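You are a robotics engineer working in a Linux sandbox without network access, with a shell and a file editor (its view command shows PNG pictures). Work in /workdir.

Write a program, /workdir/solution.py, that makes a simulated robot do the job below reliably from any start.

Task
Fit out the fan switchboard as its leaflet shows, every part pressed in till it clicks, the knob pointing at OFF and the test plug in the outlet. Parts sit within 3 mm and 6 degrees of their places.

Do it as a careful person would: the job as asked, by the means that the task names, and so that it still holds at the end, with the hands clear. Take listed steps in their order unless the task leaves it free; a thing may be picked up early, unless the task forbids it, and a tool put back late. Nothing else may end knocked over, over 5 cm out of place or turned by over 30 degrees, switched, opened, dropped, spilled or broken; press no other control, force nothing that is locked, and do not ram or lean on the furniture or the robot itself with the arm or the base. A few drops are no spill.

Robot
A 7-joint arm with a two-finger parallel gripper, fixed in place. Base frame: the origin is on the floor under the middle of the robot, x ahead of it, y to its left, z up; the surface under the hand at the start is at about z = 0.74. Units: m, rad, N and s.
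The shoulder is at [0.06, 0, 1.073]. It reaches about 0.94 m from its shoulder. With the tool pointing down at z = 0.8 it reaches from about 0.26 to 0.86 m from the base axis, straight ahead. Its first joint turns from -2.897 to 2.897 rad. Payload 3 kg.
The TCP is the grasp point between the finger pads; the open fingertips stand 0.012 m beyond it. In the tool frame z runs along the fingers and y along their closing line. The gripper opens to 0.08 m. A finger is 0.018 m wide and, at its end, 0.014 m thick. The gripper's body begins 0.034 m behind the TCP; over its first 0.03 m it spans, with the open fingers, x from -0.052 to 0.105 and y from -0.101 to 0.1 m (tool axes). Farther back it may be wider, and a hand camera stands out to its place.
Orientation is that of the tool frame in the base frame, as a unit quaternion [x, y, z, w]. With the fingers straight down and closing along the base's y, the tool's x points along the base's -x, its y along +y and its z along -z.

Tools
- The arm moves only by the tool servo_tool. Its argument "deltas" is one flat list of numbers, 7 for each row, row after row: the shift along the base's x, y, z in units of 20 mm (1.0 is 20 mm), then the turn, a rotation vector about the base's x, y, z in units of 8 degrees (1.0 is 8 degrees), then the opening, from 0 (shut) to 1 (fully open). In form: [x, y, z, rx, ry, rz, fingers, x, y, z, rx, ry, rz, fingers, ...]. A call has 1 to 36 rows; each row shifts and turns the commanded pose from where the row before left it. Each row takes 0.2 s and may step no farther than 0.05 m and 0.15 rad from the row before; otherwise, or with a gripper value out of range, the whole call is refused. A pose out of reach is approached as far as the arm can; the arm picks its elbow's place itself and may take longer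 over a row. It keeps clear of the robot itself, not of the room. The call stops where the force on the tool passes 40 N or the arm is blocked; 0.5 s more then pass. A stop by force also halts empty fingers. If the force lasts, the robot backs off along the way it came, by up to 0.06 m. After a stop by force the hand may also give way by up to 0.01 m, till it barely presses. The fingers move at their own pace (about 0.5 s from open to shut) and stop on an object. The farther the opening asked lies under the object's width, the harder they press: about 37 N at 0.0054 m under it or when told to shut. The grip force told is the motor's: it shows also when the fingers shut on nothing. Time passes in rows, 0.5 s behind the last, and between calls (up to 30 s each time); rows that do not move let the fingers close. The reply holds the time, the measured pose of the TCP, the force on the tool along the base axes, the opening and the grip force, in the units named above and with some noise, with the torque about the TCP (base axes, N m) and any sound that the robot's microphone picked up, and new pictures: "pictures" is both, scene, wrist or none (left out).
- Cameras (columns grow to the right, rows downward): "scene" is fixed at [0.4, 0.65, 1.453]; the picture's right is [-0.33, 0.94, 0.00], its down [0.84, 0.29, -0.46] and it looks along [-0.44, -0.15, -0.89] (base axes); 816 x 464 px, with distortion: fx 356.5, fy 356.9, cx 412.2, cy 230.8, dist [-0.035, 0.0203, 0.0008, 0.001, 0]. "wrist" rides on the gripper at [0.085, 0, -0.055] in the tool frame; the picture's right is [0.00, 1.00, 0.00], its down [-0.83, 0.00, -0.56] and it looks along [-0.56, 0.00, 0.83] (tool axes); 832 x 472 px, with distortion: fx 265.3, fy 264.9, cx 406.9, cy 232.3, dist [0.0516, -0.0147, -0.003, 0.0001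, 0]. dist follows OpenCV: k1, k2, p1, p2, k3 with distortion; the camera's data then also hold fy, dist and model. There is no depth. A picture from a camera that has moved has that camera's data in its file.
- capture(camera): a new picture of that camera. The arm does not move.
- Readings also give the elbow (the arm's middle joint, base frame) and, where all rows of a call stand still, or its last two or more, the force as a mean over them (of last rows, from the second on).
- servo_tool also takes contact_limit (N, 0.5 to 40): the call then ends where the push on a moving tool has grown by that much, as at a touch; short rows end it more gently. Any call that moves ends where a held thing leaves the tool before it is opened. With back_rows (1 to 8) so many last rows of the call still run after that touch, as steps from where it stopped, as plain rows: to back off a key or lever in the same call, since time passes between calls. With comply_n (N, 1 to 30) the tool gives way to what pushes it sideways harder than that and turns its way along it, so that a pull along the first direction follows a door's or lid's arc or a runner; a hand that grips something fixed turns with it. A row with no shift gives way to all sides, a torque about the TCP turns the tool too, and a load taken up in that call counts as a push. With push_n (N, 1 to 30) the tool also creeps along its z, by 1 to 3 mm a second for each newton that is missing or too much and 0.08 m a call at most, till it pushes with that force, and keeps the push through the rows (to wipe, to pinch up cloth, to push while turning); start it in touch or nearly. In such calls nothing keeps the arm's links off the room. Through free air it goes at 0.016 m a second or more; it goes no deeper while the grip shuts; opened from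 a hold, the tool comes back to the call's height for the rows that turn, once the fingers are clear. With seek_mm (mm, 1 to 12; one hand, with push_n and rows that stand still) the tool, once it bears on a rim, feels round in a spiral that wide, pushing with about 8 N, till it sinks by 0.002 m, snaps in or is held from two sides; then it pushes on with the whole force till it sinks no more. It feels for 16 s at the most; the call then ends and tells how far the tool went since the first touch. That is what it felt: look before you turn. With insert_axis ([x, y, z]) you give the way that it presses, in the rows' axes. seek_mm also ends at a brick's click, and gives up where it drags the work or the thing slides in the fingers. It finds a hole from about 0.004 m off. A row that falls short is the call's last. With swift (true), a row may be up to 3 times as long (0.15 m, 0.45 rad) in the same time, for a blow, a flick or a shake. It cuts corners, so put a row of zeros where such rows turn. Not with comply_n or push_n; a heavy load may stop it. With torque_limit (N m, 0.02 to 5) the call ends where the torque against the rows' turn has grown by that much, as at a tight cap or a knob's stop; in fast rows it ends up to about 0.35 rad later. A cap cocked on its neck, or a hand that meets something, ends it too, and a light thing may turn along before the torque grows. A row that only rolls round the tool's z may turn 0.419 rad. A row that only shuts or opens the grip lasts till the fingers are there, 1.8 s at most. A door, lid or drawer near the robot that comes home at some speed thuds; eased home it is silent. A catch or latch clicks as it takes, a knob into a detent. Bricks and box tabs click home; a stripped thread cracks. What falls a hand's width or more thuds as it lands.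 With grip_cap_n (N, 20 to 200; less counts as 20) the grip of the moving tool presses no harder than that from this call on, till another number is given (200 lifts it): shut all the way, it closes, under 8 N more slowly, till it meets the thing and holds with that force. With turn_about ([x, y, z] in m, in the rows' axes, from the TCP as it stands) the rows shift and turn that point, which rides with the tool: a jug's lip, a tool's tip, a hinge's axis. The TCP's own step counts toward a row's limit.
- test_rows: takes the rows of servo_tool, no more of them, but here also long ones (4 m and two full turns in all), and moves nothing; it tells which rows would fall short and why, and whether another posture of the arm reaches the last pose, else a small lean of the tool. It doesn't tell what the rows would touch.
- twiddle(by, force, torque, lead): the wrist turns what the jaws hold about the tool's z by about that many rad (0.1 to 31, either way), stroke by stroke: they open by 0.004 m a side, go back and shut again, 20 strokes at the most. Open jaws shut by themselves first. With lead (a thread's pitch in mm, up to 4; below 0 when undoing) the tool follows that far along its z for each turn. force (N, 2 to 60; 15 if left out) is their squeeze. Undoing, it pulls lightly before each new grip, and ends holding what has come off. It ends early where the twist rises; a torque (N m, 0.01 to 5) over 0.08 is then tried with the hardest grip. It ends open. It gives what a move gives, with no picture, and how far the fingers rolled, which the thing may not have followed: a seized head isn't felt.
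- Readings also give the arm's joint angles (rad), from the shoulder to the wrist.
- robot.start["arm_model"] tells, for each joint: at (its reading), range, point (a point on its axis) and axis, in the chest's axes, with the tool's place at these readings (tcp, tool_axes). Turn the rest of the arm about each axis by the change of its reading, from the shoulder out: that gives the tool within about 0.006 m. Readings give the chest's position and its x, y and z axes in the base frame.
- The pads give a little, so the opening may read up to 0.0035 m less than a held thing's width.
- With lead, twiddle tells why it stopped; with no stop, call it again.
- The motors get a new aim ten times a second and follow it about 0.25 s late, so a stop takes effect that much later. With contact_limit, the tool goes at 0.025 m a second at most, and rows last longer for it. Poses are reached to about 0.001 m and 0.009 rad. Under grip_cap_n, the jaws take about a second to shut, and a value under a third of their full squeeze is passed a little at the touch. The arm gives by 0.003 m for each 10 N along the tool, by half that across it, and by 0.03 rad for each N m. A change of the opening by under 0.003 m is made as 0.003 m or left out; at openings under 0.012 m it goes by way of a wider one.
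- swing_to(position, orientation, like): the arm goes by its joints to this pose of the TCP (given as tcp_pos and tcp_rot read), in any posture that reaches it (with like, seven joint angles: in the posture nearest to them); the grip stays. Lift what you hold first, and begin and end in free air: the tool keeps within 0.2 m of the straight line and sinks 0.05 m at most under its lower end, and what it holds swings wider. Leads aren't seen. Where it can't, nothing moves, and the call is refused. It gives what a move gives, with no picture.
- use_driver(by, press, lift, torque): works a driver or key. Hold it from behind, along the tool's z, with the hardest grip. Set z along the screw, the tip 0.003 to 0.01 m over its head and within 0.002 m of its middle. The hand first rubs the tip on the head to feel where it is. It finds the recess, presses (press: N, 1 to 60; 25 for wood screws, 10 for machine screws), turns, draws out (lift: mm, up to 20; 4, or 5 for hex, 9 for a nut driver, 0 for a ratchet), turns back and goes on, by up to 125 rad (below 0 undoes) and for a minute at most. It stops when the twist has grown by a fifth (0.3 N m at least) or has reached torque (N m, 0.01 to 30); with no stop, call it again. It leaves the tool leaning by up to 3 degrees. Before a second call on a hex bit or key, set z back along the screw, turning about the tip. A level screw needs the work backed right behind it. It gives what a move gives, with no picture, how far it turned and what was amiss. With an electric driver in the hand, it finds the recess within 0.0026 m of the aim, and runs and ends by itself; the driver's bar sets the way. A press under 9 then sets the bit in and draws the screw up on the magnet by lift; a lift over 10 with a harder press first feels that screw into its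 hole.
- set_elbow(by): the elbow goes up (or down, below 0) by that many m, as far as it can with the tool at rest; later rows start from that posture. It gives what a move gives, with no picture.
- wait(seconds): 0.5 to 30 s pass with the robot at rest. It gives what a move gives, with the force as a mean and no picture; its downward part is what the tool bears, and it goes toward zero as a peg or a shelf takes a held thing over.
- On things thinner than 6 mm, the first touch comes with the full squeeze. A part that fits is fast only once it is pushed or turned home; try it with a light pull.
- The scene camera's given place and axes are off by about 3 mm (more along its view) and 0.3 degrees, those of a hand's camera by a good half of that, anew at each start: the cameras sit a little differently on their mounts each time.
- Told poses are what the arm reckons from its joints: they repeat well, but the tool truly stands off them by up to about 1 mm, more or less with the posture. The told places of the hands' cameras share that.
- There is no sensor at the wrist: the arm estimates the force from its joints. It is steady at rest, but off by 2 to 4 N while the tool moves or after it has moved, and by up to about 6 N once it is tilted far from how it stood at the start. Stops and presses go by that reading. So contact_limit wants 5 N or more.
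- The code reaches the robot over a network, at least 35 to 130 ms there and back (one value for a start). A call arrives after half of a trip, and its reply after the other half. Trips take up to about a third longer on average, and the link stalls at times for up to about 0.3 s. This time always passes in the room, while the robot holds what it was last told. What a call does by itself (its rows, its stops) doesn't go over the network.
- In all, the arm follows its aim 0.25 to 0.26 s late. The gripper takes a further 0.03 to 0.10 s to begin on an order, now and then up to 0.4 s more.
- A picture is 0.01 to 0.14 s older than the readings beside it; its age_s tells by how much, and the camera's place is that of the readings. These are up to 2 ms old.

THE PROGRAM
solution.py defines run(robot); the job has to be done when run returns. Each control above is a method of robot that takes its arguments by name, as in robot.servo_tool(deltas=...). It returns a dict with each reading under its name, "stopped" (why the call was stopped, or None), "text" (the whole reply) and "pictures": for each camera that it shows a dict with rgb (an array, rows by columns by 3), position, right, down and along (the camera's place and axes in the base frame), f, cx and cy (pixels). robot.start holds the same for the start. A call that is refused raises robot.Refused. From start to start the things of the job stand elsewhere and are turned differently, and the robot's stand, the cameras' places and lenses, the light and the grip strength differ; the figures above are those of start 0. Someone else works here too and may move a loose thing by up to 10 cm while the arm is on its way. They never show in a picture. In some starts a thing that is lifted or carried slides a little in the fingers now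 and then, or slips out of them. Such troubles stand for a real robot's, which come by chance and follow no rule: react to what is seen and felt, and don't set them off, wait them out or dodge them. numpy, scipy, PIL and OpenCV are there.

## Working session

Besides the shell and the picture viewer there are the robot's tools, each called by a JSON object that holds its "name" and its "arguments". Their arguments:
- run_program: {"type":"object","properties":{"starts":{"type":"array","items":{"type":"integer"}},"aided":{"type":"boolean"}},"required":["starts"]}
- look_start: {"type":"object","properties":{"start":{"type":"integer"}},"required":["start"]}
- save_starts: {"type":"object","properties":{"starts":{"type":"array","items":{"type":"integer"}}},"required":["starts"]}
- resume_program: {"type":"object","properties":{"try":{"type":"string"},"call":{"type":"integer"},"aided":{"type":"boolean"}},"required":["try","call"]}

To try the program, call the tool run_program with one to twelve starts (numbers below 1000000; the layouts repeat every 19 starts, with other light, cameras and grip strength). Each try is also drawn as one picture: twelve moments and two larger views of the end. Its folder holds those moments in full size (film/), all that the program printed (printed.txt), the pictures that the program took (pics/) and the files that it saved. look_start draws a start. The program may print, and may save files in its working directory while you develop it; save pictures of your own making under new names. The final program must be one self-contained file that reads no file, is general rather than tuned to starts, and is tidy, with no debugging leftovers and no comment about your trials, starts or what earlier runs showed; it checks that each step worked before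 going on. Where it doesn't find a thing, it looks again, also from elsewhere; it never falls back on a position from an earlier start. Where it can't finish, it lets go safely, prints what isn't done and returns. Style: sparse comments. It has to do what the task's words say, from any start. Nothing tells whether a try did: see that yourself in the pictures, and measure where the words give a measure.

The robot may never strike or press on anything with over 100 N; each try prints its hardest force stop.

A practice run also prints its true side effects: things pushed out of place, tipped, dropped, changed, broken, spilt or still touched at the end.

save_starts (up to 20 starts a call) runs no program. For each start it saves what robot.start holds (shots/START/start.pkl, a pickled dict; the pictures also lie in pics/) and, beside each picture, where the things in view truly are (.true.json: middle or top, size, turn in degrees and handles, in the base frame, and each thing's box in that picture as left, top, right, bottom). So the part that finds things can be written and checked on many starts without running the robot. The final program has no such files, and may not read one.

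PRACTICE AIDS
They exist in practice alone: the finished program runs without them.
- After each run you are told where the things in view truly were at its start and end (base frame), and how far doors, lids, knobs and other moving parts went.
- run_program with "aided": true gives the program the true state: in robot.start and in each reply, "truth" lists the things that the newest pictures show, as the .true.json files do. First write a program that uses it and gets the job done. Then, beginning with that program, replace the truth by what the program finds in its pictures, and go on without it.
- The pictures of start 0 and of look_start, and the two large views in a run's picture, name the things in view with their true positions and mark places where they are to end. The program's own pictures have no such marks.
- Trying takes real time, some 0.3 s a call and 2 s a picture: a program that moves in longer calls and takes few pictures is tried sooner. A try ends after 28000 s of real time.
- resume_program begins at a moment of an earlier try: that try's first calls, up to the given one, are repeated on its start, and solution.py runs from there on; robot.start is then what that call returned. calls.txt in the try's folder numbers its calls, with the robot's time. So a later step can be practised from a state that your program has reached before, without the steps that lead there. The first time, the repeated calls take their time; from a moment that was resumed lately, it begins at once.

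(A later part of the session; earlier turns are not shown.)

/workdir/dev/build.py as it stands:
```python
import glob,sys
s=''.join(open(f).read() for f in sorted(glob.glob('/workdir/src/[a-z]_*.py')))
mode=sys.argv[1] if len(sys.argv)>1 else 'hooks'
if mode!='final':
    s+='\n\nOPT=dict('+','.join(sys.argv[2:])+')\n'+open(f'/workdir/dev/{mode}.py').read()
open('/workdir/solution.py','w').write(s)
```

```bash
cd /workdir && cat src/g_*.py
```

```text
# ---------------------------------------------------------------- planning

HOVER = 0.045
REGRASP_COST, DEAD_END_COST = 2.5, 100.0


def wrist_costs(tools):
    """A wrist that is bent outward is near its limit and apt to turn over."""
    turn, bend = np.abs(wrist_turn(tools)), wrist_bends(tools)
    costs = ((turn / (170 * DEG)) ** 6 + (lean(tools) / (40 * DEG)) ** 2
             + (0.5 - bend / (12 * DEG)).clip(0) ** 2)
    in_reach = norm(wrist_places(tools) - SHOULDER, axis=1) < UPPER_ARM + FOREARM - 5 * MM
    return np.where(in_reach & (turn < 170 * DEG) & (bend > -25 * DEG), costs, np.inf)


def grip_costs(reliefs, tools, grips):
    """How awkward each grip is with the tool at those poses."""
    costs = grips.cost + wrist_costs(tools)
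    costs[(lean(tools) > 63 * DEG) | (np.abs(tools[:, 2, 1]) > 0.5)] = np.inf
    open_ = np.isfinite(costs)
    room, likely_room = (relief.hand_room(tools[open_], grips.gap[open_]) for relief in reliefs)
    costs[open_] += np.where(room > 1.9 * MM, 5 * np.exp(-room.clip(0) / (2 * MM)), np.inf)
    costs[open_] += (np.minimum(room, 4 * MM) - likely_room).clip(0) / (3 * MM)
    costs[open_] += (-likely_room).clip(0) / MM
    return costs


def levelling(tools):
    return unit(np.cross(Z, tools[..., :3, 1])) * np.arcsin(tools[..., 2:3, 1].clip(-0.3, 0.3))


def taking(place, grips):
    """Tool poses for those grips, more level than the part, which the fingers will square up."""
    tools, points = place @ grips.tool, apply(place, grips.point)
    return pose(points, levelling(tools)) @ pose(-points) @ tools


def setting_down(part, rest, held):
    """Tool poses that leave the part at rest; it is let go tilted where that spares the hand."""
    tools = nudged(rest @ held, turn=levelling(rest @ held))
    excess = (lean(tools) - 20 * DEG).clip(0, part.tilt)
    tools = nudged(tools, turn=-unit(swing_from_upright(tools)) * excess[:, None])
    lowest = apply_each(tools @ inv(held), part.shape.corners)[..., 2].min(1)
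    return nudged(tools, Z * (apply(rest, part.shape.corners)[:, 2].min() - lowest[:, None]))


def resting_places(bench, part, relief):
    turns = pose(-bench.frame[:3, 3]) @ bench.frame @ flat_turns(part.shape)
    rests = np.vstack([set_on(part.shape, turns, spot)
                       for spot in bench.free_spots(part, 216 // len(turns))])
    room = relief.room(apply_each(rests, part.shape.skin[0]) + Z * 0.01).min(1)
    return rests[room > 5 * MM]


def turned_alike(tools, tool):
    return norm(tools[..., :3, :3] - tool[:3, :3], axis=(-2, -1)) < 0.2


def plan_move(bench, arm, part, grips):
    """Chooses a grip, and a rest to set the part down at where it must be taken again first.

    Returns the part's place as it is to be thought of, the grip and the rest, if there is a way."""
    def costs_at(tools):
        return grip_costs(reliefs, tools, grips) + sum(
            2 * np.exp(-2 * norm((tools - tried) * [1, 1, 1, 40], axis=(1, 2)) ** 2)
            for tried in part.tried_poses)

    reliefs = bench.reliefs(but=part)
    places = part.likenesses(part.place)
    grasps = np.array([taking(place, grips) for place in places])
    picking = np.array([costs_at(tools) for tools in grasps])
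    ends = bench.seat(part) @ grips.tool
    seating = np.where(grips.seats, wrist_costs(ends), np.inf)
    rests, ends, onward = [None], [ends], [seating]

    if (picking + seating).min() > REGRASP_COST + 1:
        options = resting_places(bench, part, reliefs[1])
        releases = [setting_down(part, rest, grips.tool) for rest in options]
        leaving = np.array([costs_at(tools) for tools in releases])
        retaking = np.array([costs_at(taking(rest, grips)) for rest in options])
        still_to_go = np.minimum(seating, DEAD_END_COST)
        for _ in range(5 * bool(len(options))):
            by_rest = REGRASP_COST + leaving + (retaking + still_to_go).min(1, keepdims=True)
            still_to_go = np.minimum(seating, by_rest.min(0))
        if len(options):
            rests, ends, onward = rests + list(options), ends + releases, onward + list(by_rest)

    totals = picking[..., None] + np.array(onward).T
    for _ in range(20):
        which, how, where = np.unravel_index(totals.argmin(), totals.shape)
        if np.isinf(totals.min()):
            break
        grasp, end = grasps[which, how], ends[where][how]
        fetch = nudged(grasp, Z * HOVER), grasp, nudged(grasp, Z * HOVER)
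        if arm.reaches(*fetch, nudged(end, Z * HOVER), end):
            return places[which], grips[how], rests[where]
        if arm.reaches(*fetch):
            totals[:, turned_alike(ends[where], end), where] = np.inf
            part.tried_poses.append(end)
        else:
            totals[turned_alike(grasps, grasp)] = np.inf
            part.tried_poses.append(grasp)
    return None


def plan_route(bench, start, goal, gap, load):
    """Stops that take the hand, and the points of its load, up, across and down to the goal."""
    relief = bench.reliefs()[1]
    away = bench.frame[:3, 1]
    for lift, limit in sorted(product(np.arange(0, 0.16, 0.012), (0.3, 0.12, 0.06, 0, -0.06)),
                              key=lambda option: option[0] - 0.15 * option[1]):
        first, last = (at_height(end, max(start[2, 3], goal[2, 3]) + lift) for end in (start, goal))
        across = [first, *(nudged(end, -away * max(away @ (end - bench.frame)[:3, 3] - limit, 0))
                           for end in (first, last)), last]
        way = way_through(across, step=0.008, twist=0.05)
        room = min(relief.hand_room(way, gap).min(), relief.room(apply_each(way, load)).min())
        if room > 9 * MM:
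            break
    return [*across, goal]
```

```bash
cd /workdir && cat src/h_*.py
```

```text
# ---------------------------------------------------------------- the job

CAMERA = np.array([0.085, 0, -0.055])
# The camera's place over the bench in mm, and the hand's heading and pitch in degrees.
LOOKOUTS = ((0, -40, 270, 90, -28), (-200, -60, 230, 25, -12), (-120, -170, 220, 75, -10),
            (140, -170, 220, 110, -10), (200, 20, 220, 180, -12), (190, 130, 230, 200, -12),
            (-100, 100, 240, 180, -20))
FAR_LOOKOUTS = ((-240, 120, 270, 180, -20), (-290, -60, 260, 25, -12), (290, 0, 250, 180, -12),
                (280, 140, 260, 200, -12))
SURE, FOUND, FOUND_IN_HAND = 1.5, 0.95, 0.8
STEPS_PER_PART = 36


def overlaps(shape, place, things):
    return any(other.holds(apply(inv(where) @ place, shape.skin[0] - 3 * MM * shape.skin[1])).mean()
               > 0.08 for other, where in things)


def unclaimed(spots, things):
    for shape, place in things:
        spots = spots[norm(spots - apply(place, shape.middle), axis=1) > 0.025]
    return spots


class Job:
    def __init__(self, robot):
        self.arm = Arm(robot)
        self.parts = parts_in_order()
        self.bench = None
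        self.mount = np.eye(4)
        self.held = self.grip = self.hold = self.grasp = self.mishap = None

    # ------------------------------------------------------------ moving and looking

    def go(self, goal):
        load = np.zeros((1, 3))
        if self.held:
            shape = self.held.shape
            load = apply(inv(self.hold), np.vstack([shape.skin[0], shape.corners]))
        if not self.arm.move(*plan_route(self.bench, self.arm.tool, goal, self.arm.gap, load)):
            raise Trouble("the arm was stopped on its way")
        if norm((self.arm.tool - goal)[:3, 3]) > 3 * MM:
            self.arm.move(goal)

    def look(self):
        self.arm.stay(pictures="wrist")
        picture = self.arm.state["pictures"]["wrist"]
        return View(picture, self.arm.tool, self.arm.opening, self.mount)

    def find_board(self):
        """Looks down from above, to both sides if need be, until the board is seen."""
        self.arm.gap = 0.08
        start = self.arm.tool
        spots = grid(spaced(-0.9, 0.9, 0.008), spaced(-0.9, 0.9, 0.008), [TABLE]).reshape(-1, 3)
        spots = spots[np.abs(norm(spots[:, :2], axis=1) - 0.58) < 0.3]
        for aside in (0, -25, 25, -50, 50):
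            heading = np.arctan2(start[1, 3], start[0, 3]) + aside * DEG
            self.arm.move(at_height(self.arm.tool, HIGH), hand_pose(
                (0.5 * np.cos(heading), 0.5 * np.sin(heading), HIGH), heading, -30 * DEG))
            view = self.look()
            green = view.colours[(*view.cells(view.project(spots)), MAT)] > 0.5
            if green.sum() > 100:
                on_mat = spots[within(wrapped(spots[green, :2]), spots[:, :2])]
                board = search(BOARD, on_mat, [view], tries=3)[0]
                if board.merit > 0.8:
                    self.bench = Bench(board.place, self.parts)
                    return
        raise Trouble("the switchboard is not to be seen")

    def walk_round(self, lookouts):
        views = []
        for lookout in lookouts:
            x, y, z, heading, pitch = lookout + CHANCE.uniform(-1, 1, 5) * (
                [25, 15, 10, 12, 4] if self.parts[0].surveys else 0)
            hand = hand_pose((0, 0, 0), heading * DEG, pitch * DEG)
            for share in (1, 0.75, 0.5):
                eye = np.array([x * share, y * share, z]) * MM
                goal = self.bench.frame @ nudged(hand, eye - apply(hand, CAMERA))
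                if self.arm.reaches(goal):
                    self.go(goal)
                    views.append(self.look())
                    break
        if len(views) < 3:
            self.arm.untwist()
            raise Trouble("the arm cannot get round the bench")
        return views

    def calibrate(self, views):
        """Fits the board together with how the camera sits on its mount."""
        def fit_from(start):
            def model(amounts):
                return start @ pose(amounts[:3], amounts[3:6]), pose(amounts[6:9], amounts[9:])
            amounts, agreement = match_edges(
                self.bench.assembly, views, model, np.r_[leeway(3, [0.3, 0.3, 2]), leeway(2, 0.3)],
                reaches=(6, 4, 3, 2, 1.5, 1.2))
            return agreement, *model(amounts)

        spots = self.bench.floor[::4, ::4].reshape(-1, 3)
        spots = spots[norm(spots - self.bench.frame[:3, 3], axis=1) < 0.12]
        seen = search(BOARD, spots, views, tries=1)[0].place
        if seen[:3, 0] @ self.bench.board[:3, 0] < 0:
            seen = seen @ HALF_TURN
        agreement, board, self.mount = max(fit_from(self.bench.board), fit_from(seen),
                                           key=lambda found: found[0])
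        if agreement < 0.3:
            raise Trouble("the switchboard cannot be made out")
        for view in views:
            view.mount = self.mount
        if not self.parts[0].offered and end_dividers(board, views).argmax():
            board = fit_from(board @ HALF_TURN)[1]
        self.bench = Bench(board, self.parts)

    def find_in_seat(self, part, views):
        if not part.offered:
            return False
        seat = self.bench.seat(part)
        near = best_views(views, apply(seat, part.shape.corners), 3)
        places = [nudged(seat, Z * part.stroke * share) for share in (0, 0.5, 1)]
        sighting = track(part.shape, places, near, leeway([1, 1, 2], 1), leeway(3, 5),
                         self.bench.things())
        if sighting.merit > FOUND and sighting.edges > (0.45 if self.arm.clicked else 0.55):
            part.place = sighting.place
        else:
            self.arm.clicked = False
        return part.place is not None

    def places_to_fall(self, part, views):
        """Areas where the part may lie aslant: where its colour shows, or near the last mishap."""
        patches, _, anywhere = (unclaimed(spots, self.bench.things(part)[1:])
                                for spots in self.bench.spots())
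        for spots in (patches, anywhere):
            for spot in likely_spots(part.shape, spots, views, 2):
                yield spot + raised(filling(disc(24), 2), 0)
            if self.mishap is not None:
                yield spots[norm((spots - self.mishap)[:, :2], axis=1) < 0.15]
            if spots is patches:
                yield self.bench.spots_on_board()

    def find_fallen(self, part, views, merit):
        """Searches more thoroughly, for a sighting with more than that merit."""
        others = [(BOARD_WALLS, self.bench.board)] + [
            (other.shape, other.place) for other in self.parts
            if other is not part and other.place is not None]
        for area in filter(len, self.places_to_fall(part, views)):
            for sighting in search_by_edges(part.shape, area, views, self.bench.things(part)):
                if sighting.merit > merit and sighting.edges > 0.5 and not overlaps(
                        part.shape, sighting.place, others):
                    part.place, merit = sighting.place, sighting.merit
            if merit > SURE:
                break

    def find_parts(self, views):
        """Gives each loose part the best sighting that no other thing accounts for."""
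        loose = [part for part in self.parts if not part.home]
        for part in loose:
            part.place = None
        merits = {loose[0]: SURE if self.find_in_seat(loose[0], views) else FOUND}
        sightings = []
        for spots, least in zip(self.bench.spots(), (1.3, 1.2, 1.1)):
            things = self.bench.things()
            for shape in dict.fromkeys(part.shape for part in loose if part.place is None):
                found = search(shape, unclaimed(spots, things[1:]), views, things)
                sightings += zip(repeat(shape), found)
            sightings.sort(key=lambda pair: -pair[1].merit - 10 * pair[0].radius)
            for shape, sighting in sightings:
                wanted = [part for part in loose if part.shape is shape and part.place is None]
                if wanted and sighting.merit > least and not overlaps(
                        shape, sighting.place, self.bench.things()):
                    wanted[0].place, merits[wanted[0]] = sighting.place, sighting.merit
        if merits[loose[0]] < SURE and (loose[0].place is None or self.mishap is not None):
            self.find_fallen(loose[0], views, merits[loose[0]])

    def survey(self, part):
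        """Looks the bench over; from farther out as well where the part keeps giving trouble."""
        self.arm.gap = 0.08
        views = self.walk_round(LOOKOUTS + FAR_LOOKOUTS * (part.surveys >= 2))
        part.surveys += 1
        self.calibrate(views)
        self.bench.outline_mat(views)
        self.find_parts(views)
        self.bench.map_the_rest(views)

    def look_again(self, part, places, likely, possible):
        """Puts right the part's place from where the hand is; tells whether it showed clearly."""
        others = self.bench.things(part)
        sighting = track(part.shape, places, [self.look()], likely, possible, others)
        part.place = sighting.place if sighting.merit > FOUND or sighting.edges > 0.75 else None
        if part.place is None:
            raise Trouble(f"the {part.name} is not where it was")
        return sighting.edges > 0.55

    def look_in_hand(self, view):
        """Puts right how the part is held: squared by the fingers, slid down, or as it lay."""
        self.check_hold()
        squared, as_it_lay = view.tool @ inv([self.grip.tool, self.hold])
        slid, *slid_far = (nudged(squared, -Z * slide * MM) for slide in (4, 11, 18))
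        places = [squared, slid, as_it_lay, *slid_far]
        sighting = track(self.held.shape, places, [view], leeway([1.5, 1, 0.7], [0.25, 0.25, 0.3]),
                         leeway([4, 1, 4], [1.5, 8, 1.5]), tool=view.tool)
        if sighting.merit > FOUND_IN_HAND:
            self.hold = inv(sighting.place) @ view.tool
        return sighting.merit > FOUND_IN_HAND

    # ------------------------------------------------------------ handling

    def check_hold(self):
        if self.arm.opening < 0.012:
            raise Trouble(f"the {self.held.name} has left the fingers")

    def take(self, part):
        """Picks the part up; returns where it is to be set down, or None for its seat."""
        part.presses = 0
        if self.arm.cramped:
            self.arm.untwist()
        for _ in range(4):
            plan = (plan_move(self.bench, self.arm, part, part.grips)
                    or plan_move(self.bench, self.arm, part, makeshift_grips(part)))
            if plan is None:
                raise Trouble(f"the hand finds no way to take the {part.name}")
            planned, grip, rest = plan
            self.grip, self.grasp, self.arm.gap = grip, taking(planned, grip), grip.gap
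            self.go(nudged(self.grasp, Z * HOVER))
            clear = self.look_again(part, [planned], leeway([2, 2, 0.7], [0.4, 0.4, 2]),
                                    leeway(4, 5))
            shift, rise, turn = part.misfit(planned)
            if max(shift, abs(rise)) < 3 * MM and turn < 6 * DEG:
                break
            if not clear:
                raise Trouble(f"the {part.name} is not where it was")
        else:
            raise Trouble(f"the {part.name} is not seen the same way twice")
        self.grasp = taking(part.place, grip)
        self.arm.move(nudged(self.grasp, Z * (HOVER - 0.01)), self.grasp, contact_limit=8)
        if norm((self.arm.tool - self.grasp)[:3, 3]) > 2.5 * MM:
            raise Trouble(f"the fingers met something on the way to the {part.name}")
        self.arm.set_gap(0)
        self.held, self.hold = part, inv(part.place) @ self.grasp
        part.place, self.arm.clicked = None, False
        if not -grip.give < self.arm.opening - grip.width < 2 * MM:
            raise Trouble(f"the fingers did not get hold of the {part.name}")
        self.arm.shift(Z * HOVER, step=0.015)
        self.check_hold()
        return rest

    def let_go(self, slack):
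        if self.arm.opening > 0.012:
            self.held.place = self.arm.tool @ inv(self.hold)
        self.held = None
        self.arm.set_gap(self.arm.opening + slack)
        self.arm.shift(Z * HOVER, step=0.015)

    def lower_and_let_go(self, release):
        self.arm.move(nudged(release, -Z * 7 * MM), step=3 * MM, contact_limit=6)
        self.let_go(slack=8 * MM)

    def set_down(self, part, rest):
        self.go(nudged(setting_down(part, rest, self.hold[None])[0], Z * 0.025))
        self.look_in_hand(self.look())
        self.lower_and_let_go(setting_down(part, rest, self.hold[None])[0])
        part.place = rest
        part.tried_poses.append(self.grasp)

    def line_up(self, part):
        """Brings the held part just over its seat, going by one picture of both.

        Returns the tool's pose for the seated part."""
        view = self.look()
        if not self.look_in_hand(view):
            raise Trouble(f"the {part.name} cannot be made out in the fingers")
        board, agreement = fit(self.bench.assembly, self.bench.board, [view],
                               leeway([1, 1, 0.5], [0.1, 0.1, 0.3]),
                               [(part.shape, view.tool @ inv(self.hold))])
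        if agreement < 0.3:
            raise Trouble("the switchboard is not where it was")
        seated = board @ part.seat @ self.hold
        if lean(seated) > 14 * DEG:
            raise Trouble(f"the {part.name} has turned in the fingers")
        ready = nudged(seated, Z * (part.stroke + 3 * MM))
        self.arm.move(at_height(seated, view.tool[2, 3]), ready, step=0.012)
        return seated

    def feel_in(self, part):
        """Feels for the seat with the held part and pushes it in; tells whether it entered."""
        seated = self.line_up(part)
        self.arm.stay(push_n=26, seek_mm=3, insert_axis=[0, 0, -1])
        self.check_hold()
        if not self.arm.clicked and (self.arm.tool - seated)[2, 3] > part.stroke - 3 * MM:
            self.arm.move(nudged(seated, Z * (part.stroke + 0.02)))
            return False
        self.arm.push_until_click()
        return True

    def insert(self, part):
        self.go(nudged(self.bench.seat(part) @ self.hold, Z * (part.stroke + 0.02)))
        part.offered = True
        if part.shape is FRAME:
            self.arm.move(nudged(self.line_up(part), Z * (part.stroke - 3 * MM)), contact_limit=6)
        elif not any(self.feel_in(part) for _ in range(3)):
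            raise Trouble(f"the {part.name} does not go in")
        self.let_go(slack=5 * MM)
        self.inspect(part)

    def press(self, part):
        part.presses += 1
        for x, y, z, gap in part.press_points:
            touch = self.bench.seat(part) @ hand_pose((x, y, z + 0.012), np.pi)
            self.arm.gap = gap
            self.go(nudged(touch, Z * (part.stroke + 0.012)))
            self.arm.move(touch, contact_limit=8)
            self.arm.push_until_click()
            self.arm.shift(Z * HOVER)
            if self.arm.clicked:
                break
        self.arm.gap = 0.07
        self.inspect(part)

    def ease_frame_down(self, part):
        """Slides the frame, with both fingertips, off the modules' edges where it rides on them."""
        seat, ways, tried = self.bench.seat(part), np.array([X, -X, Y, -Y]), np.zeros(4)
        for _ in range(4):
            offset, corners = part.seen_from(seat), raised(box(180, 45), 0)
            moves = apply(offset, corners) - corners
            slide = moves[moves[:, 2] > moves[:, 2].max() - 3 * MM].mean(0)
            choice = np.argmax(ways @ (offset[2, :3] / DEG - 3 * slide / MM) - 8 * tried)
            tried[choice] += 1
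            way = ways[choice]
            touch = hand_pose(Z * 16.5 * MM - way * ((part.shape.corners @ way).max() + 9 * MM),
                              np.pi if way[0] else np.pi / 2)
            beside, beyond = (seat @ nudged(touch, way * by * MM) for by in (-8, 2))
            self.arm.gap = 0.07 if way[1] else 0.05
            self.go(nudged(beside, Z * 0.025))
            if self.arm.move(beside, contact_limit=8):
                self.arm.move(beyond, step=3 * MM, contact_limit=10)
            self.arm.move(at_height(beside, self.arm.tool[2, 3]), nudged(beside, Z * HOVER))
            self.inspect(part)
            if self.is_started(part):
                return

    def turn_to_off(self, knob):
        """Turns the seated knob on its shaft, the short way round."""
        seat, grips = self.bench.seat(knob), knob.grips[knob.grips.seats]
        ends = seat @ grips.tool
        starts = seat @ pose(turn=Z * turn_between(seat, knob.place)[2]) @ grips.tool
        best = np.argmin(grips.cost + wrist_costs(starts) + wrist_costs(ends)
                         + np.abs(wrist_turn(starts) - wrist_turn(ends)))
        self.arm.gap = grips.gap[best]
        self.go(nudged(starts[best], Z * HOVER))
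        if self.arm.move(starts[best], contact_limit=8):
            self.arm.set_gap(0)
            self.arm.move(ends[best], torque_limit=0.6)
            self.arm.set_gap(grips.gap[best])
        self.arm.shift(Z * HOVER)
        self.inspect(knob)

    def inspect(self, part):
        seat = self.bench.seat(part)
        if self.arm.clicked:
            self.look_again(part, [seat], leeway([0.7, 0.7, 2], 0.7), leeway([1, 1, 3], 1))
        else:
            self.look_again(part, [nudged(seat, Z * 2 * MM), part.place], leeway(3, 5),
                            leeway(4, 5))
        if self.arm.clicked and part.shape is not KNOB and not self.is_home(part):
            raise Trouble(f"the {part.name} has clicked but is not seen in its place")

    def is_home(self, part):
        if not self.arm.clicked:
            return False
        shift, rise, turn = part.misfit(self.bench.seat(part))
        return shift < 3 * MM and abs(rise) < 4.5 * MM and turn < part.play

    def is_started(self, part):
        shift, rise, turn = part.misfit(self.bench.seat(part))
        return shift < 2.5 * MM and rise < part.stroke - 2.5 * MM and turn < 6 * DEG

    def rides_on_modules(self, part):
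        shift, _, turn = part.misfit(self.bench.seat(part))
        near = shift < 5 * MM and turn < 12 * DEG
        return part.shape is FRAME and near and not self.is_started(part)

    # ------------------------------------------------------------ the steps

    def advance(self, part):
        self.grasp = None
        if self.arm.is_twisted():
            self.arm.untwist()
        if part.place is None:
            self.survey(part)
            if part.place is None:
                raise Trouble(f"the {part.name} is not to be seen")
        elif self.arm.clicked and part.shape is KNOB:
            self.turn_to_off(part)
        elif self.is_started(part) and part.presses < 2:
            self.press(part)
        elif self.rides_on_modules(part):
            self.ease_frame_down(part)
        elif (rest := self.take(part)) is None:
            self.insert(part)
        else:
            self.set_down(part, rest)
        part.home = self.is_home(part)

    def free_hand(self):
        """Puts back what the hand still holds, and lifts the hand."""
        if self.held and self.arm.opening > 0.012:
            self.arm.move(*plan_route(self.bench, self.arm.tool, nudged(self.grasp, Z * 0.02),
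                                      self.arm.gap, apply(inv(self.hold), self.held.shape.corners)))
            self.lower_and_let_go(self.grasp)
        elif self.held:
            self.held = None
        if self.arm.tool[2, 3] < TABLE + 0.1:
            self.arm.shift(Z * HOVER)

    def install(self, part):
        """Works on the part until it is home; after any trouble the bench is looked over anew."""
        self.arm.clicked = False
        reason = f"the {part.name} did not click home"
        for _ in range(STEPS_PER_PART):
            if part.home:
                break
            try:
                self.advance(part)
            except (Trouble, self.arm.robot.Refused) as trouble:
                reason = trouble
                if self.grasp is not None:
                    part.tried_poses.append(self.grasp)
                    self.mishap = self.arm.tool[:3, 3]
                self.free_hand()
                part.place = None
        if not part.home:
            raise Trouble(reason)

    def work(self):
        self.find_board()
        for part in self.parts:
            self.install(part)

    def withdraw(self):
        self.free_hand()
        self.arm.move(at_height(self.arm.tool, max(self.arm.tool[2, 3], TABLE + 0.22)))


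def run(robot):
    job = Job(robot)
    try:
        job.work()
    except Exception as trouble:
        print(f"Stopped: {trouble}.")
    job.withdraw()
    left = [part.name for part in job.parts if not part.home]
    print(f"Not fitted: {', '.join(left)}." if left else "All parts have clicked home.")
```

```bash
cd /workdir && python3 dev/build.py final && python3 -m py_compile solution.py && wc solution.py && grep -n "open(\|print(\|OPT\|truth\|import " solution.py; python3 -m pyflakes solution.py 2>&1 | head; cp solution.py dev/solution_final_a.py
```

```text
 1737  9340 79562 solution.py
2:from dataclasses import dataclass, field
3:from functools import cached_property
4:from itertools import product, repeat
5:from operator import itemgetter
7:import cv2
8:import numpy as np
9:from numpy.linalg import inv, norm
10:from scipy.ndimage import gaussian_filter, median_filter
11:from scipy.spatial import ConvexHull
12:from scipy.spatial.transform import Rotation
1734:        print(f"Stopped: {trouble}.")
1737:    print(f"Not fitted: {', '.join(left)}." if left else "All parts have clicked home.")
python3.13: No module named pyflakes
```

{"name": "run_program", "arguments": {"starts": [73,74,75,76,77,78,79,80,81,82,83,84]}}

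```text
start 73: the program ran to its end; ended at 311 s after 150 calls; force stops 0; side effects: none; picture: runs/043_start73/film.png
truly, at the start (base frame, m): black fuse module middle [0.393, 0.388, 0.758], turned 165.0 degrees; red lamp module middle [0.203, 0.369, 0.755], turned 98.0 degrees; white switch module middle [0.173, 0.706, 0.756], turned -114.0 degrees; grey regulator module middle [0.282, 0.273, 0.759], turned 169.0 degrees; white switch module middle [0.098, 0.51, 0.756], turned -55.0 degrees; white outlet module middle [0.063, 0.567, 0.754], turned -142.0 degrees; cover frame middle [0.364, 0.623, 0.745], turned -42.0 degrees; speed knob middle [0.159, 0.428, 0.749], turned -101.0 degrees; orange test plug middle [0.448, 0.432, 0.761], turned -102.0 degrees; red t-shirt middle [0.545, 0.25, 0.757], its own corners (two of the hem, then the upper outer ends) [[0.654, 0.277, 0.757], [0.51, 0.338, 0.753], [0.383, 0.164, 0.761], [0.479, 0.13, 0.784]], the middle of its top edge [0.54, 0.189, 0.741], 36% lying open
truly, at the end (base frame, m): black fuse module middle [0.227, 0.572, 0.78], turned 135.0 degrees; red lamp module middle [0.243, 0.556, 0.778], turned 135.0 degrees; white switch module middle [0.259, 0.54, 0.778], turned -45.0 degrees; grey regulator module middle [0.283, 0.516, 0.782], turned -45.0 degrees; white switch module middle [0.307, 0.492, 0.778], turned -45.0 degrees; white outlet module middle [0.331, 0.468, 0.777], turned -45.0 degrees; cover frame middle [0.283, 0.516, 0.785], turned 135.0 degrees; speed knob middle [0.283, 0.516, 0.8], turned -45.0 degrees; orange test plug middle [0.331, 0.469, 0.796], turned -45.0 degrees; switchboard leaflet middle [0.473, 0.761, 0.873], turned -45.0 degrees; red t-shirt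 middle [0.545, 0.25, 0.757], its own corners (two of the hem, then the upper outer ends) [[0.654, 0.277, 0.757], [0.51, 0.338, 0.753], [0.383, 0.164, 0.761], [0.479, 0.13, 0.784]], the middle of its top edge [0.54, 0.189, 0.741], 36% lying open
All parts have clicked home.

start 74: the program ran to its end; ended at 476 s after 212 calls; force stops 0; side effects: none; picture: runs/043_start74/film.png
truly, at the start (base frame, m): black fuse module middle [0.144, 0.458, 0.758], turned -50.0 degrees; red lamp module middle [0.5, 0.497, 0.755], turned -99.0 degrees; white switch module middle [0.187, 0.337, 0.756], turned -73.0 degrees; grey regulator module middle [0.426, 0.462, 0.759], turned -148.0 degrees; white switch module middle [0.036, 0.617, 0.756], turned -141.0 degrees; white outlet module middle [0.074, 0.669, 0.754], turned -132.0 degrees; cover frame middle [0.276, 0.65, 0.745], turned -40.0 degrees; speed knob middle [0.065, 0.476, 0.749], turned 8.0 degrees; orange test plug middle [0.441, 0.571, 0.761], turned 141.0 degrees; white grille middle [-0.194, 0.81, 0.822], turned -45.0 degrees; yellow scrap tray middle [-0.064, 0.693, 0.752], turned -45.0 degrees; red spinner nut middle [-0.194, 0.81, 0.815], turned -45.0 degrees
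truly, at the end (base frame, m): black fuse module middle [0.157, 0.572, 0.78], turned 135.0 degrees; red lamp module middle [0.172, 0.556, 0.778], turned -46.0 degrees; white switch module middle [0.236, 0.492, 0.778], turned -45.0 degrees; grey regulator module middle [0.212, 0.516, 0.782], turned -45.0 degrees; white switch module middle [0.188, 0.54, 0.778], turned -45.0 degrees; white outlet module middle [0.26, 0.468, 0.777], turned -45.0 degrees; cover frame middle [0.212, 0.516, 0.785], turned 135.0 degrees; speed knob middle [0.212, 0.516, 0.8], turned -45.0 degrees; orange test plug middle [0.261, 0.469, 0.796], turned -45.0 degrees; red t-shirt middle [0.474, 0.25, 0.757], its own corners (two of the hem, then the upper outer ends) [[0.583, 0.277, 0.757], [0.439, 0.338, 0.753], [0.312, 0.164, 0.761], [0.408, 0.13, 0.784]], the middle of its top edge [0.469, 0.189, 0.741], 36% lying open; switchboard leaflet middle [0.42, 0.789, 0.873], turned -46.0 degrees; yellow scrap tray middle [-0.064, 0.693, 0.752], turned -45.0 degrees
All parts have clicked home.

start 75: the program ran to its end; ended at 321 s after 152 calls; force stops 0; side effects: none; picture: runs/043_start75/film.png
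truly, at the start (base frame, m): black fuse module middle [0.302, 0.341, 0.758], turned 109.0 degrees; red lamp module middle [0.376, 0.373, 0.755], turned -152.0 degrees; white switch module middle [0.136, 0.585, 0.756], turned 75.0 degrees; grey regulator module middle [0.244, 0.422, 0.759], turned -145.0 degrees; white switch module middle [0.501, 0.504, 0.756], turned 21.0 degrees; white outlet module middle [0.093, 0.663, 0.754], turned -78.0 degrees; cover frame middle [0.388, 0.734, 0.745], turned -45.0 degrees; speed knob middle [0.268, 0.734, 0.749], turned 177.0 degrees; orange test plug middle [0.41, 0.445, 0.761], turned 89.0 degrees
truly, at the end (base frame, m): black fuse module middle [0.227, 0.643, 0.78], turned 135.0 degrees; red lamp module middle [0.243, 0.627, 0.778], turned -45.0 degrees; white switch module middle [0.307, 0.563, 0.778], turned 135.0 degrees; grey regulator module middle [0.283, 0.587, 0.782], turned -45.0 degrees; white switch module middle [0.259, 0.611, 0.778], turned 135.0 degrees; white outlet module middle [0.331, 0.539, 0.777], turned -45.0 degrees; cover frame middle [0.283, 0.587, 0.785], turned -45.0 degrees; speed knob middle [0.283, 0.587, 0.8], turned -45.0 degrees; orange test plug middle [0.331, 0.54, 0.796], turned -45.0 degrees; red t-shirt middle [0.545, 0.321, 0.757], its own corners (two of the hem, then the upper outer ends) [[0.654, 0.347, 0.757], [0.51, 0.408, 0.753], [0.383, 0.234, 0.761], [0.479, 0.201, 0.784]], the middle of its top edge [0.54, 0.26, 0.741], 36% lying open; switchboard leaflet middle [0.531, 0.84, 0.873], turned -47.0 degrees; yellow scrap tray middle [0.007, 0.764, 0.752], turned -45.0 degrees
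All parts have clicked home.

start 76: the program ran to its end; ended at 490 s after 208 calls; force stops 1, the hardest at 40 N; side effects: none; picture: runs/043_start76/film.png
truly, at the start (base frame, m): black fuse module middle [0.301, 0.614, 0.758], turned 48.0 degrees; red lamp module middle [0.411, 0.535, 0.755], turned 127.0 degrees; white switch module middle [0.177, 0.364, 0.756], turned -118.0 degrees; grey regulator module middle [0.351, 0.345, 0.759], turned -158.0 degrees; white switch module middle [0.35, 0.273, 0.756], turned 125.0 degrees; white outlet module middle [0.273, 0.346, 0.754], turned -86.0 degrees; cover frame middle [0.101, 0.578, 0.745], turned 18.0 degrees; speed knob middle [0.061, 0.318, 0.749], turned 138.0 degrees; orange test plug middle [0.413, 0.664, 0.756], turned 14.0 degrees; yellow scrap tray middle [-0.085, 0.395, 0.752], turned 0.0 degrees; cracked impeller middle [-0.093, 0.57, 0.756], turned 0.0 degrees
truly, at the end (base frame, m): black fuse module middle [0.156, 0.465, 0.78], turned 1.0 degrees; red lamp module middle [0.179, 0.465, 0.778], turned -180.0 degrees; white switch module middle [0.269, 0.465, 0.778], turned 0.0 degrees; grey regulator module middle [0.235, 0.465, 0.782], turned 0.0 degrees; white switch module middle [0.201, 0.465, 0.779], turned -180.0 degrees; white outlet module middle [0.302, 0.465, 0.777], turned -1.0 degrees; cover frame middle [0.235, 0.465, 0.785], turned 0.0 degrees; speed knob middle [0.235, 0.465, 0.8], turned -1.0 degrees; orange test plug middle [0.302, 0.466, 0.796], turned -1.0 degrees; switchboard leaflet middle [0.207, 0.783, 0.873], turned 0.0 degrees; red t-shirt middle [0.608, 0.462, 0.757], its own corners (two of the hem, then the upper outer ends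) [[0.667, 0.558, 0.757], [0.521, 0.499, 0.753], [0.555, 0.287, 0.761], [0.646, 0.331, 0.784]], the middle of its top edge [0.648, 0.416, 0.741], 36% lying open; yellow scrap tray middle [-0.085, 0.395, 0.752], turned 0.0 degrees
All parts have clicked home.

start 77: the program ran to its end; ended at 365 s after 165 calls; force stops 0; side effects: none; picture: runs/043_start77/film.png
truly, at the start (base frame, m): black fuse module middle [0.543, -0.028, 0.758], turned -163.0 degrees; red lamp module middle [0.455, -0.335, 0.755], turned -34.0 degrees; white switch module middle [0.281, -0.217, 0.756], turned 87.0 degrees; grey regulator module middle [0.366, -0.108, 0.759], turned -3.0 degrees; white switch module middle [0.253, -0.279, 0.756], turned 123.0 degrees; white outlet module middle [0.478, 0.04, 0.754], turned -139.0 degrees; cover frame middle [0.63, -0.22, 0.745], turned -108.0 degrees; speed knob middle [0.459, -0.071, 0.749], turned 158.0 degrees; orange test plug middle [0.403, -0.43, 0.761], turned -4.0 degrees
truly, at the end (base frame, m): black fuse module middle [0.501, -0.156, 0.78], turned -135.0 degrees; red lamp module middle [0.485, -0.172, 0.778], turned 45.0 degrees; white switch module middle [0.421, -0.236, 0.779], turned 45.0 degrees; grey regulator module middle [0.445, -0.212, 0.782], turned -135.0 degrees; white switch module middle [0.469, -0.188, 0.778], turned -135.0 degrees; white outlet module middle [0.398, -0.26, 0.777], turned -135.0 degrees; cover frame middle [0.445, -0.212, 0.785], turned 45.0 degrees; speed knob middle [0.445, -0.212, 0.8], turned -136.0 degrees; orange test plug middle [0.398, -0.261, 0.796], turned -135.0 degrees; red t-shirt middle [0.179, -0.474, 0.757], its own corners (two of the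 hem, then the upper outer ends) [[0.206, -0.583, 0.757], [0.267, -0.439, 0.753], [0.093, -0.312, 0.761], [0.06, -0.408, 0.784]], the middle of its top edge [0.119, -0.469, 0.741], 36% lying open; switchboard leaflet middle [0.712, -0.446, 0.873], turned -136.0 degrees; yellow scrap tray middle [0.622, 0.064, 0.752], turned -135.0 degrees
All parts have clicked home.

start 78: the program ran to its end; ended at 353 s after 164 calls; force stops 0; side effects: none; picture: runs/043_start78/film.png
truly, at the start (base frame, m): black fuse module middle [0.134, 0.399, 0.758], turned 179.0 degrees; red lamp module middle [0.232, 0.351, 0.755], turned -108.0 degrees; white switch module middle [0.085, 0.508, 0.756], turned -138.0 degrees; grey regulator module middle [0.299, 0.292, 0.759], turned -104.0 degrees; white switch module middle [0.373, 0.356, 0.756], turned -4.0 degrees; white outlet module middle [0.002, 0.535, 0.754], turned -139.0 degrees; cover frame middle [0.292, 0.614, 0.745], turned -43.0 degrees; speed knob middle [0.123, 0.652, 0.749], turned -43.0 degrees; orange test plug middle [0.446, 0.532, 0.761], turned -43.0 degrees; red t-shirt middle [0.509, 0.215, 0.757], its own corners (two of the hem, then the upper outer ends) [[0.619, 0.241, 0.757], [0.474, 0.302, 0.753], [0.348, 0.128, 0.761], [0.444, 0.095, 0.784]], the middle of its top edge [0.504, 0.154, 0.741], 36% lying open
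truly, at the end (base frame, m): black fuse module middle [0.192, 0.537, 0.78], turned 135.0 degrees; red lamp module middle [0.208, 0.521, 0.778], turned -45.0 degrees; white switch module middle [0.271, 0.457, 0.778], turned -45.0 degrees; grey regulator module middle [0.247, 0.481, 0.782], turned -45.0 degrees; white switch module middle [0.224, 0.505, 0.778], turned 135.0 degrees; white outlet module middle [0.295, 0.433, 0.777], turned -45.0 degrees; cover frame middle [0.247, 0.481, 0.785], turned 135.0 degrees; speed knob middle [0.247, 0.481, 0.8], turned -45.0 degrees; orange test plug middle [0.296, 0.434, 0.796], turned -45.0 degrees; switchboard leaflet middle [0.474, 0.734, 0.873], turned -49.0 degrees; yellow scrap tray middle [-0.028, 0.658, 0.752], turned -45.0 degrees
All parts have clicked home.

start 79: the program ran to its end; ended at 369 s after 167 calls; force stops 0; side effects: none; picture: runs/043_start79/film.png
truly, at the start (base frame, m): black fuse module middle [0.373, -0.394, 0.758], turned 2.0 degrees; red lamp module middle [0.264, -0.278, 0.755], turned -60.0 degrees; white switch module middle [0.347, -0.298, 0.756], turned -146.0 degrees; grey regulator module middle [0.432, -0.448, 0.759], turned 6.0 degrees; white switch module middle [0.44, -0.162, 0.756], turned -140.0 degrees; white outlet module middle [0.548, -0.109, 0.754], turned -18.0 degrees; cover frame middle [0.641, -0.334, 0.745], turned -133.0 degrees; speed knob middle [0.732, -0.369, 0.749], turned -47.0 degrees; orange test plug middle [0.548, -0.485, 0.763], turned -4.0 degrees; red t-shirt middle [0.25, -0.545, 0.757], its own corners (two of the hem, then the upper outer ends) [[0.277, -0.654, 0.757], [0.338, -0.51, 0.753], [0.164, -0.383,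 0.761], [0.13, -0.479, 0.784]], the middle of its top edge [0.189, -0.54, 0.741], 36% lying open
truly, at the end (base frame, m): black fuse module middle [0.572, -0.227, 0.78], turned 45.0 degrees; red lamp module middle [0.556, -0.243, 0.778], turned 45.0 degrees; white switch module middle [0.492, -0.307, 0.778], turned -135.0 degrees; grey regulator module middle [0.516, -0.283, 0.782], turned -135.0 degrees; white switch module middle [0.54, -0.259, 0.778], turned -135.0 degrees; white outlet module middle [0.468, -0.331, 0.777], turned -136.0 degrees; cover frame middle [0.516, -0.283, 0.785], turned -135.0 degrees; speed knob middle [0.516, -0.283, 0.8], turned -135.0 degrees; orange test plug middle [0.469, -0.331, 0.796], turned -135.0 degrees; red t-shirt middle [0.25, -0.545, 0.757], its own corners (two of the hem, then the upper outer ends) [[0.277, -0.654, 0.757], [0.338, -0.51, 0.753], [0.164, -0.383, 0.761], [0.13, -0.479, 0.784]], the middle of its top edge [0.189, -0.54, 0.741], 36% lying open; switchboard leaflet middle [0.754, -0.541, 0.873], turned -135.0 degrees; yellow scrap tray middle [0.693, -0.007, 0.752], turned -135.0 degrees
All parts have clicked home.

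start 80: the program ran to its end; ended at 569 s after 252 calls; force stops 0; side effects: none; picture: runs/043_start80/film.png
truly, at the start (base frame, m): black fuse module middle [0.107, 0.603, 0.758], turned -138.0 degrees; red lamp module middle [0.425, 0.408, 0.755], turned 178.0 degrees; white switch module middle [0.053, 0.448, 0.756], turned -124.0 degrees; grey regulator module middle [0.353, 0.285, 0.759], turned 123.0 degrees; white switch module middle [0.038, 0.556, 0.756], turned 102.0 degrees; white outlet module middle [0.123, 0.39, 0.754], turned 85.0 degrees; cover frame middle [0.302, 0.657, 0.745], turned -43.0 degrees; speed knob middle [0.075, 0.52, 0.749], turned -45.0 degrees; orange test plug middle [0.458, 0.531, 0.761], turned -75.0 degrees; white grille middle [-0.159, 0.774, 0.822], turned -45.0 degrees; yellow scrap tray middle [-0.028, 0.658, 0.752], turned -45.0 degrees; red spinner nut middle [-0.159, 0.774, 0.815], turned -45.0 degrees
truly, at the end (base frame, m): black fuse module middle [0.192, 0.537, 0.78], turned -45.0 degrees; red lamp module middle [0.208, 0.521, 0.777], turned -45.0 degrees; white switch module middle [0.272, 0.457, 0.778], turned -45.0 degrees; grey regulator module middle [0.248, 0.481, 0.782], turned -45.0 degrees; white switch module middle [0.224, 0.505, 0.778], turned 134.0 degrees; white outlet module middle [0.295, 0.433, 0.777], turned -45.0 degrees; cover frame middle [0.247, 0.481, 0.785], turned -45.0 degrees; speed knob middle [0.248, 0.481, 0.8], turned -45.0 degrees; orange test plug middle [0.296, 0.434, 0.796], turned -45.0 degrees; red t-shirt middle [0.509, 0.215, 0.757], its own corners (two of the hem, then the upper outer ends) [[0.619, 0.241, 0.757], [0.474, 0.302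, 0.753], [0.348, 0.128, 0.761], [0.444, 0.095, 0.784]], the middle of its top edge [0.504, 0.154, 0.741], 36% lying open; switchboard leaflet middle [0.46, 0.763, 0.873], turned -41.0 degrees
All parts have clicked home.

start 81: the program ran to its end; ended at 529 s after 215 calls; force stops 0; side effects: none; picture: runs/043_start81/film.png
truly, at the start (base frame, m): black fuse module middle [0.53, 0.095, 0.758], turned -22.0 degrees; red lamp module middle [0.529, 0.325, 0.755], turned -2.0 degrees; white switch module middle [0.495, 0.177, 0.756], turned 127.0 degrees; grey regulator module middle [0.628, -0.012, 0.759], turned 82.0 degrees; white switch module middle [0.481, 0.351, 0.756], turned 158.0 degrees; white outlet module middle [0.726, 0.373, 0.754], turned -47.0 degrees; cover frame middle [0.764, 0.183, 0.745], turned -88.0 degrees; speed knob middle [0.481, 0.258, 0.749], turned 68.0 degrees; orange test plug middle [0.786, 0.013, 0.762], turned 165.0 degrees; yellow scrap tray middle [0.545, 0.485, 0.752], turned -90.0 degrees; white grille middle [0.535, 0.66, 0.822], turned -90.0 degrees
truly, at the end (base frame, m): black fuse module middle [0.615, 0.244, 0.78], turned 90.0 degrees; red lamp module middle [0.615, 0.221, 0.777], turned 90.0 degrees; white switch module middle [0.615, 0.131, 0.778], turned 90.0 degrees; grey regulator module middle [0.615, 0.165, 0.782], turned -90.0 degrees; white switch module middle [0.615, 0.199, 0.778], turned 90.0 degrees; white outlet module middle [0.615, 0.098, 0.777], turned -90.0 degrees; cover frame middle [0.615, 0.165, 0.785], turned 90.0 degrees; speed knob middle [0.615, 0.165, 0.8], turned -90.0 degrees; orange test plug middle [0.616, 0.097, 0.796], turned -90.0 degrees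; switchboard leaflet middle [0.943, 0.159, 0.873], turned -93.0 degrees; red t-shirt middle [0.612, -0.208, 0.757], its own corners (two of the hem, then the upper outer ends) [[0.708, -0.267, 0.757], [0.649, -0.122, 0.753], [0.437, -0.155, 0.761], [0.481, -0.247, 0.784]], the middle of its top edge [0.565, -0.248, 0.741], 36% lying open; yellow scrap tray middle [0.545, 0.485, 0.752], turned -90.0 degrees
All parts have clicked home.

start 82: the program ran to its end; ended at 526 s after 236 calls; force stops 0; side effects: none; picture: runs/043_start82/film.png
truly, at the start (base frame, m): black fuse module middle [0.163, 0.317, 0.758], turned 137.0 degrees; red lamp module middle [0.485, 0.499, 0.755], turned 81.0 degrees; white switch module middle [0.228, 0.297, 0.756], turned -5.0 degrees; grey regulator module middle [0.282, 0.25, 0.759], turned -175.0 degrees; white switch module middle [0.142, 0.404, 0.756], turned 57.0 degrees; white outlet module middle [0.042, 0.5, 0.754], turned 125.0 degrees; cover frame middle [0.347, 0.597, 0.745], turned -34.0 degrees; speed knob middle [0.19, 0.673, 0.749], turned -73.0 degrees; orange test plug middle [0.396, 0.375, 0.761], turned 143.0 degrees
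truly, at the end (base frame, m): black fuse module middle [0.192, 0.537, 0.78], turned -45.0 degrees; red lamp module middle [0.208, 0.521, 0.777], turned 135.0 degrees; white switch module middle [0.224, 0.505, 0.778], turned -45.0 degrees; grey regulator module middle [0.248, 0.481, 0.782], turned -45.0 degrees; white switch module middle [0.271, 0.457, 0.778], turned 135.0 degrees; white outlet module middle [0.295, 0.433, 0.777], turned -45.0 degrees; cover frame middle [0.248, 0.481, 0.785], turned -45.0 degrees; speed knob middle [0.248, 0.481, 0.8], turned -46.0 degrees; orange test plug middle [0.296, 0.434, 0.796], turned -45.0 degrees; red t-shirt middle [0.509, 0.215, 0.757], its own corners (two of the hem, then the upper outer ends) [[0.619, 0.241, 0.757], [0.474, 0.302, 0.753], [0.348, 0.128, 0.761], [0.444, 0.095, 0.784]], the middle of its top edge [0.504, 0.154, 0.741], 36% lying open; switchboard leaflet middle [0.48, 0.75, 0.873], turned -46.0 degrees; yellow scrap tray middle [-0.028, 0.658, 0.752], turned -45.0 degrees
All parts have clicked home.

start 83: the program ran to its end; ended at 406 s after 187 calls; force stops 0; side effects: none; picture: runs/043_start83/film.png
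truly, at the start (base frame, m): black fuse module middle [0.479, 0.341, 0.758], turned -164.0 degrees; red lamp module middle [0.275, 0.381, 0.755], turned 43.0 degrees; white switch module middle [0.344, 0.353, 0.756], turned -53.0 degrees; grey regulator module middle [0.439, 0.23, 0.759], turned -103.0 degrees; white switch module middle [0.39, 0.289, 0.756], turned -25.0 degrees; white outlet module middle [0.198, 0.477, 0.754], turned -118.0 degrees; cover frame middle [0.412, 0.654, 0.745], turned -50.0 degrees; speed knob middle [0.278, 0.629, 0.749], turned -135.0 degrees; orange test plug middle [0.589, 0.513, 0.763], turned 104.0 degrees; red t-shirt middle [0.651, 0.215, 0.757], its own corners (two of the hem, then the upper outer ends) [[0.76, 0.241, 0.757], [0.616, 0.302, 0.753], [0.489, 0.128, 0.761], [0.585, 0.095, 0.784]], the middle of its top edge [0.646, 0.154, 0.741], 36% lying open
truly, at the end (base frame, m): black fuse module middle [0.334, 0.537, 0.78], turned -45.0 degrees; red lamp module middle [0.349, 0.521, 0.778], turned 135.0 degrees; white switch module middle [0.365, 0.505, 0.778], turned -45.0 degrees; grey regulator module middle [0.389, 0.481, 0.782], turned -45.0 degrees; white switch module middle [0.413, 0.457, 0.778], turned -45.0 degrees; white outlet module middle [0.437, 0.433, 0.777], turned -45.0 degrees; cover frame middle [0.389, 0.481, 0.785], turned 135.0 degrees; speed knob middle [0.389, 0.481, 0.8], turned -45.0 degrees; orange test plug middle [0.437, 0.434, 0.796], turned -45.0 degrees; switchboard leaflet middle [0.603, 0.733, 0.873], turned -41.0 degrees; red t-shirt middle [0.651, 0.215, 0.757], its own corners (two of the hem, then the upper outer ends) [[0.76, 0.241, 0.757], [0.616, 0.302, 0.753], [0.489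, 0.128, 0.761], [0.585, 0.095, 0.784]], the middle of its top edge [0.646, 0.154, 0.741], 36% lying open; yellow scrap tray middle [0.113, 0.658, 0.752], turned -45.0 degrees
All parts have clicked home.

start 84: the program ran to its end; ended at 536 s after 229 calls; force stops 0; side effects: none; picture: runs/043_start84/film.png
truly, at the start (base frame, m): black fuse module middle [0.426, 0.271, 0.758], turned 26.0 degrees; red lamp module middle [0.419, 0.122, 0.755], turned 81.0 degrees; white switch module middle [0.394, 0.191, 0.756], turned 128.0 degrees; grey regulator module middle [0.598, 0.051, 0.759], turned -114.0 degrees; white switch module middle [0.393, 0.434, 0.756], turned -61.0 degrees; white outlet module middle [0.446, 0.361, 0.754], turned 112.0 degrees; cover frame middle [0.712, 0.307, 0.745], turned -97.0 degrees; speed knob middle [0.529, 0.41, 0.749], turned 84.0 degrees; orange test plug middle [0.724, 0.1, 0.763], turned 59.0 degrees; yellow scrap tray middle [0.495, 0.535, 0.752], turned -90.0 degrees; cracked impeller middle [0.67, 0.543, 0.756], turned -90.0 degrees; white grille middle [0.485, 0.71, 0.822], turned -90.0 degrees; red spinner nut middle [0.485, 0.71, 0.815], turned -90.0 degrees
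truly, at the end (base frame, m): black fuse module middle [0.565, 0.294, 0.78], turned 90.0 degrees; red lamp module middle [0.565, 0.271, 0.777], turned 90.0 degrees; white switch module middle [0.565, 0.181, 0.778], turned 90.0 degrees; grey regulator module middle [0.565, 0.215, 0.782], turned -90.0 degrees; white switch module middle [0.565, 0.249, 0.778], turned -90.0 degrees; white outlet module middle [0.565, 0.148, 0.777], turned -90.0 degrees; cover frame middle [0.565, 0.215, 0.785], turned 90.0 degrees; speed knob middle [0.565, 0.215, 0.8], turned -90.0 degrees; orange test plug middle [0.566, 0.147, 0.796], turned -90.0 degrees; red t-shirt middle [0.562, -0.158, 0.757], its own corners (two of the hem, then the upper outer ends) [[0.658, -0.217, 0.757], [0.599, -0.072, 0.753], [0.387, -0.105, 0.761], [0.431, -0.197, 0.784]], the middle of its top edge [0.515, -0.198, 0.741], 36% lying open; switchboard leaflet middle [0.912, 0.223, 0.873], turned -87.0 degrees; yellow scrap tray middle [0.495, 0.535, 0.752], turned -90.0 degrees
All parts have clicked home.
```

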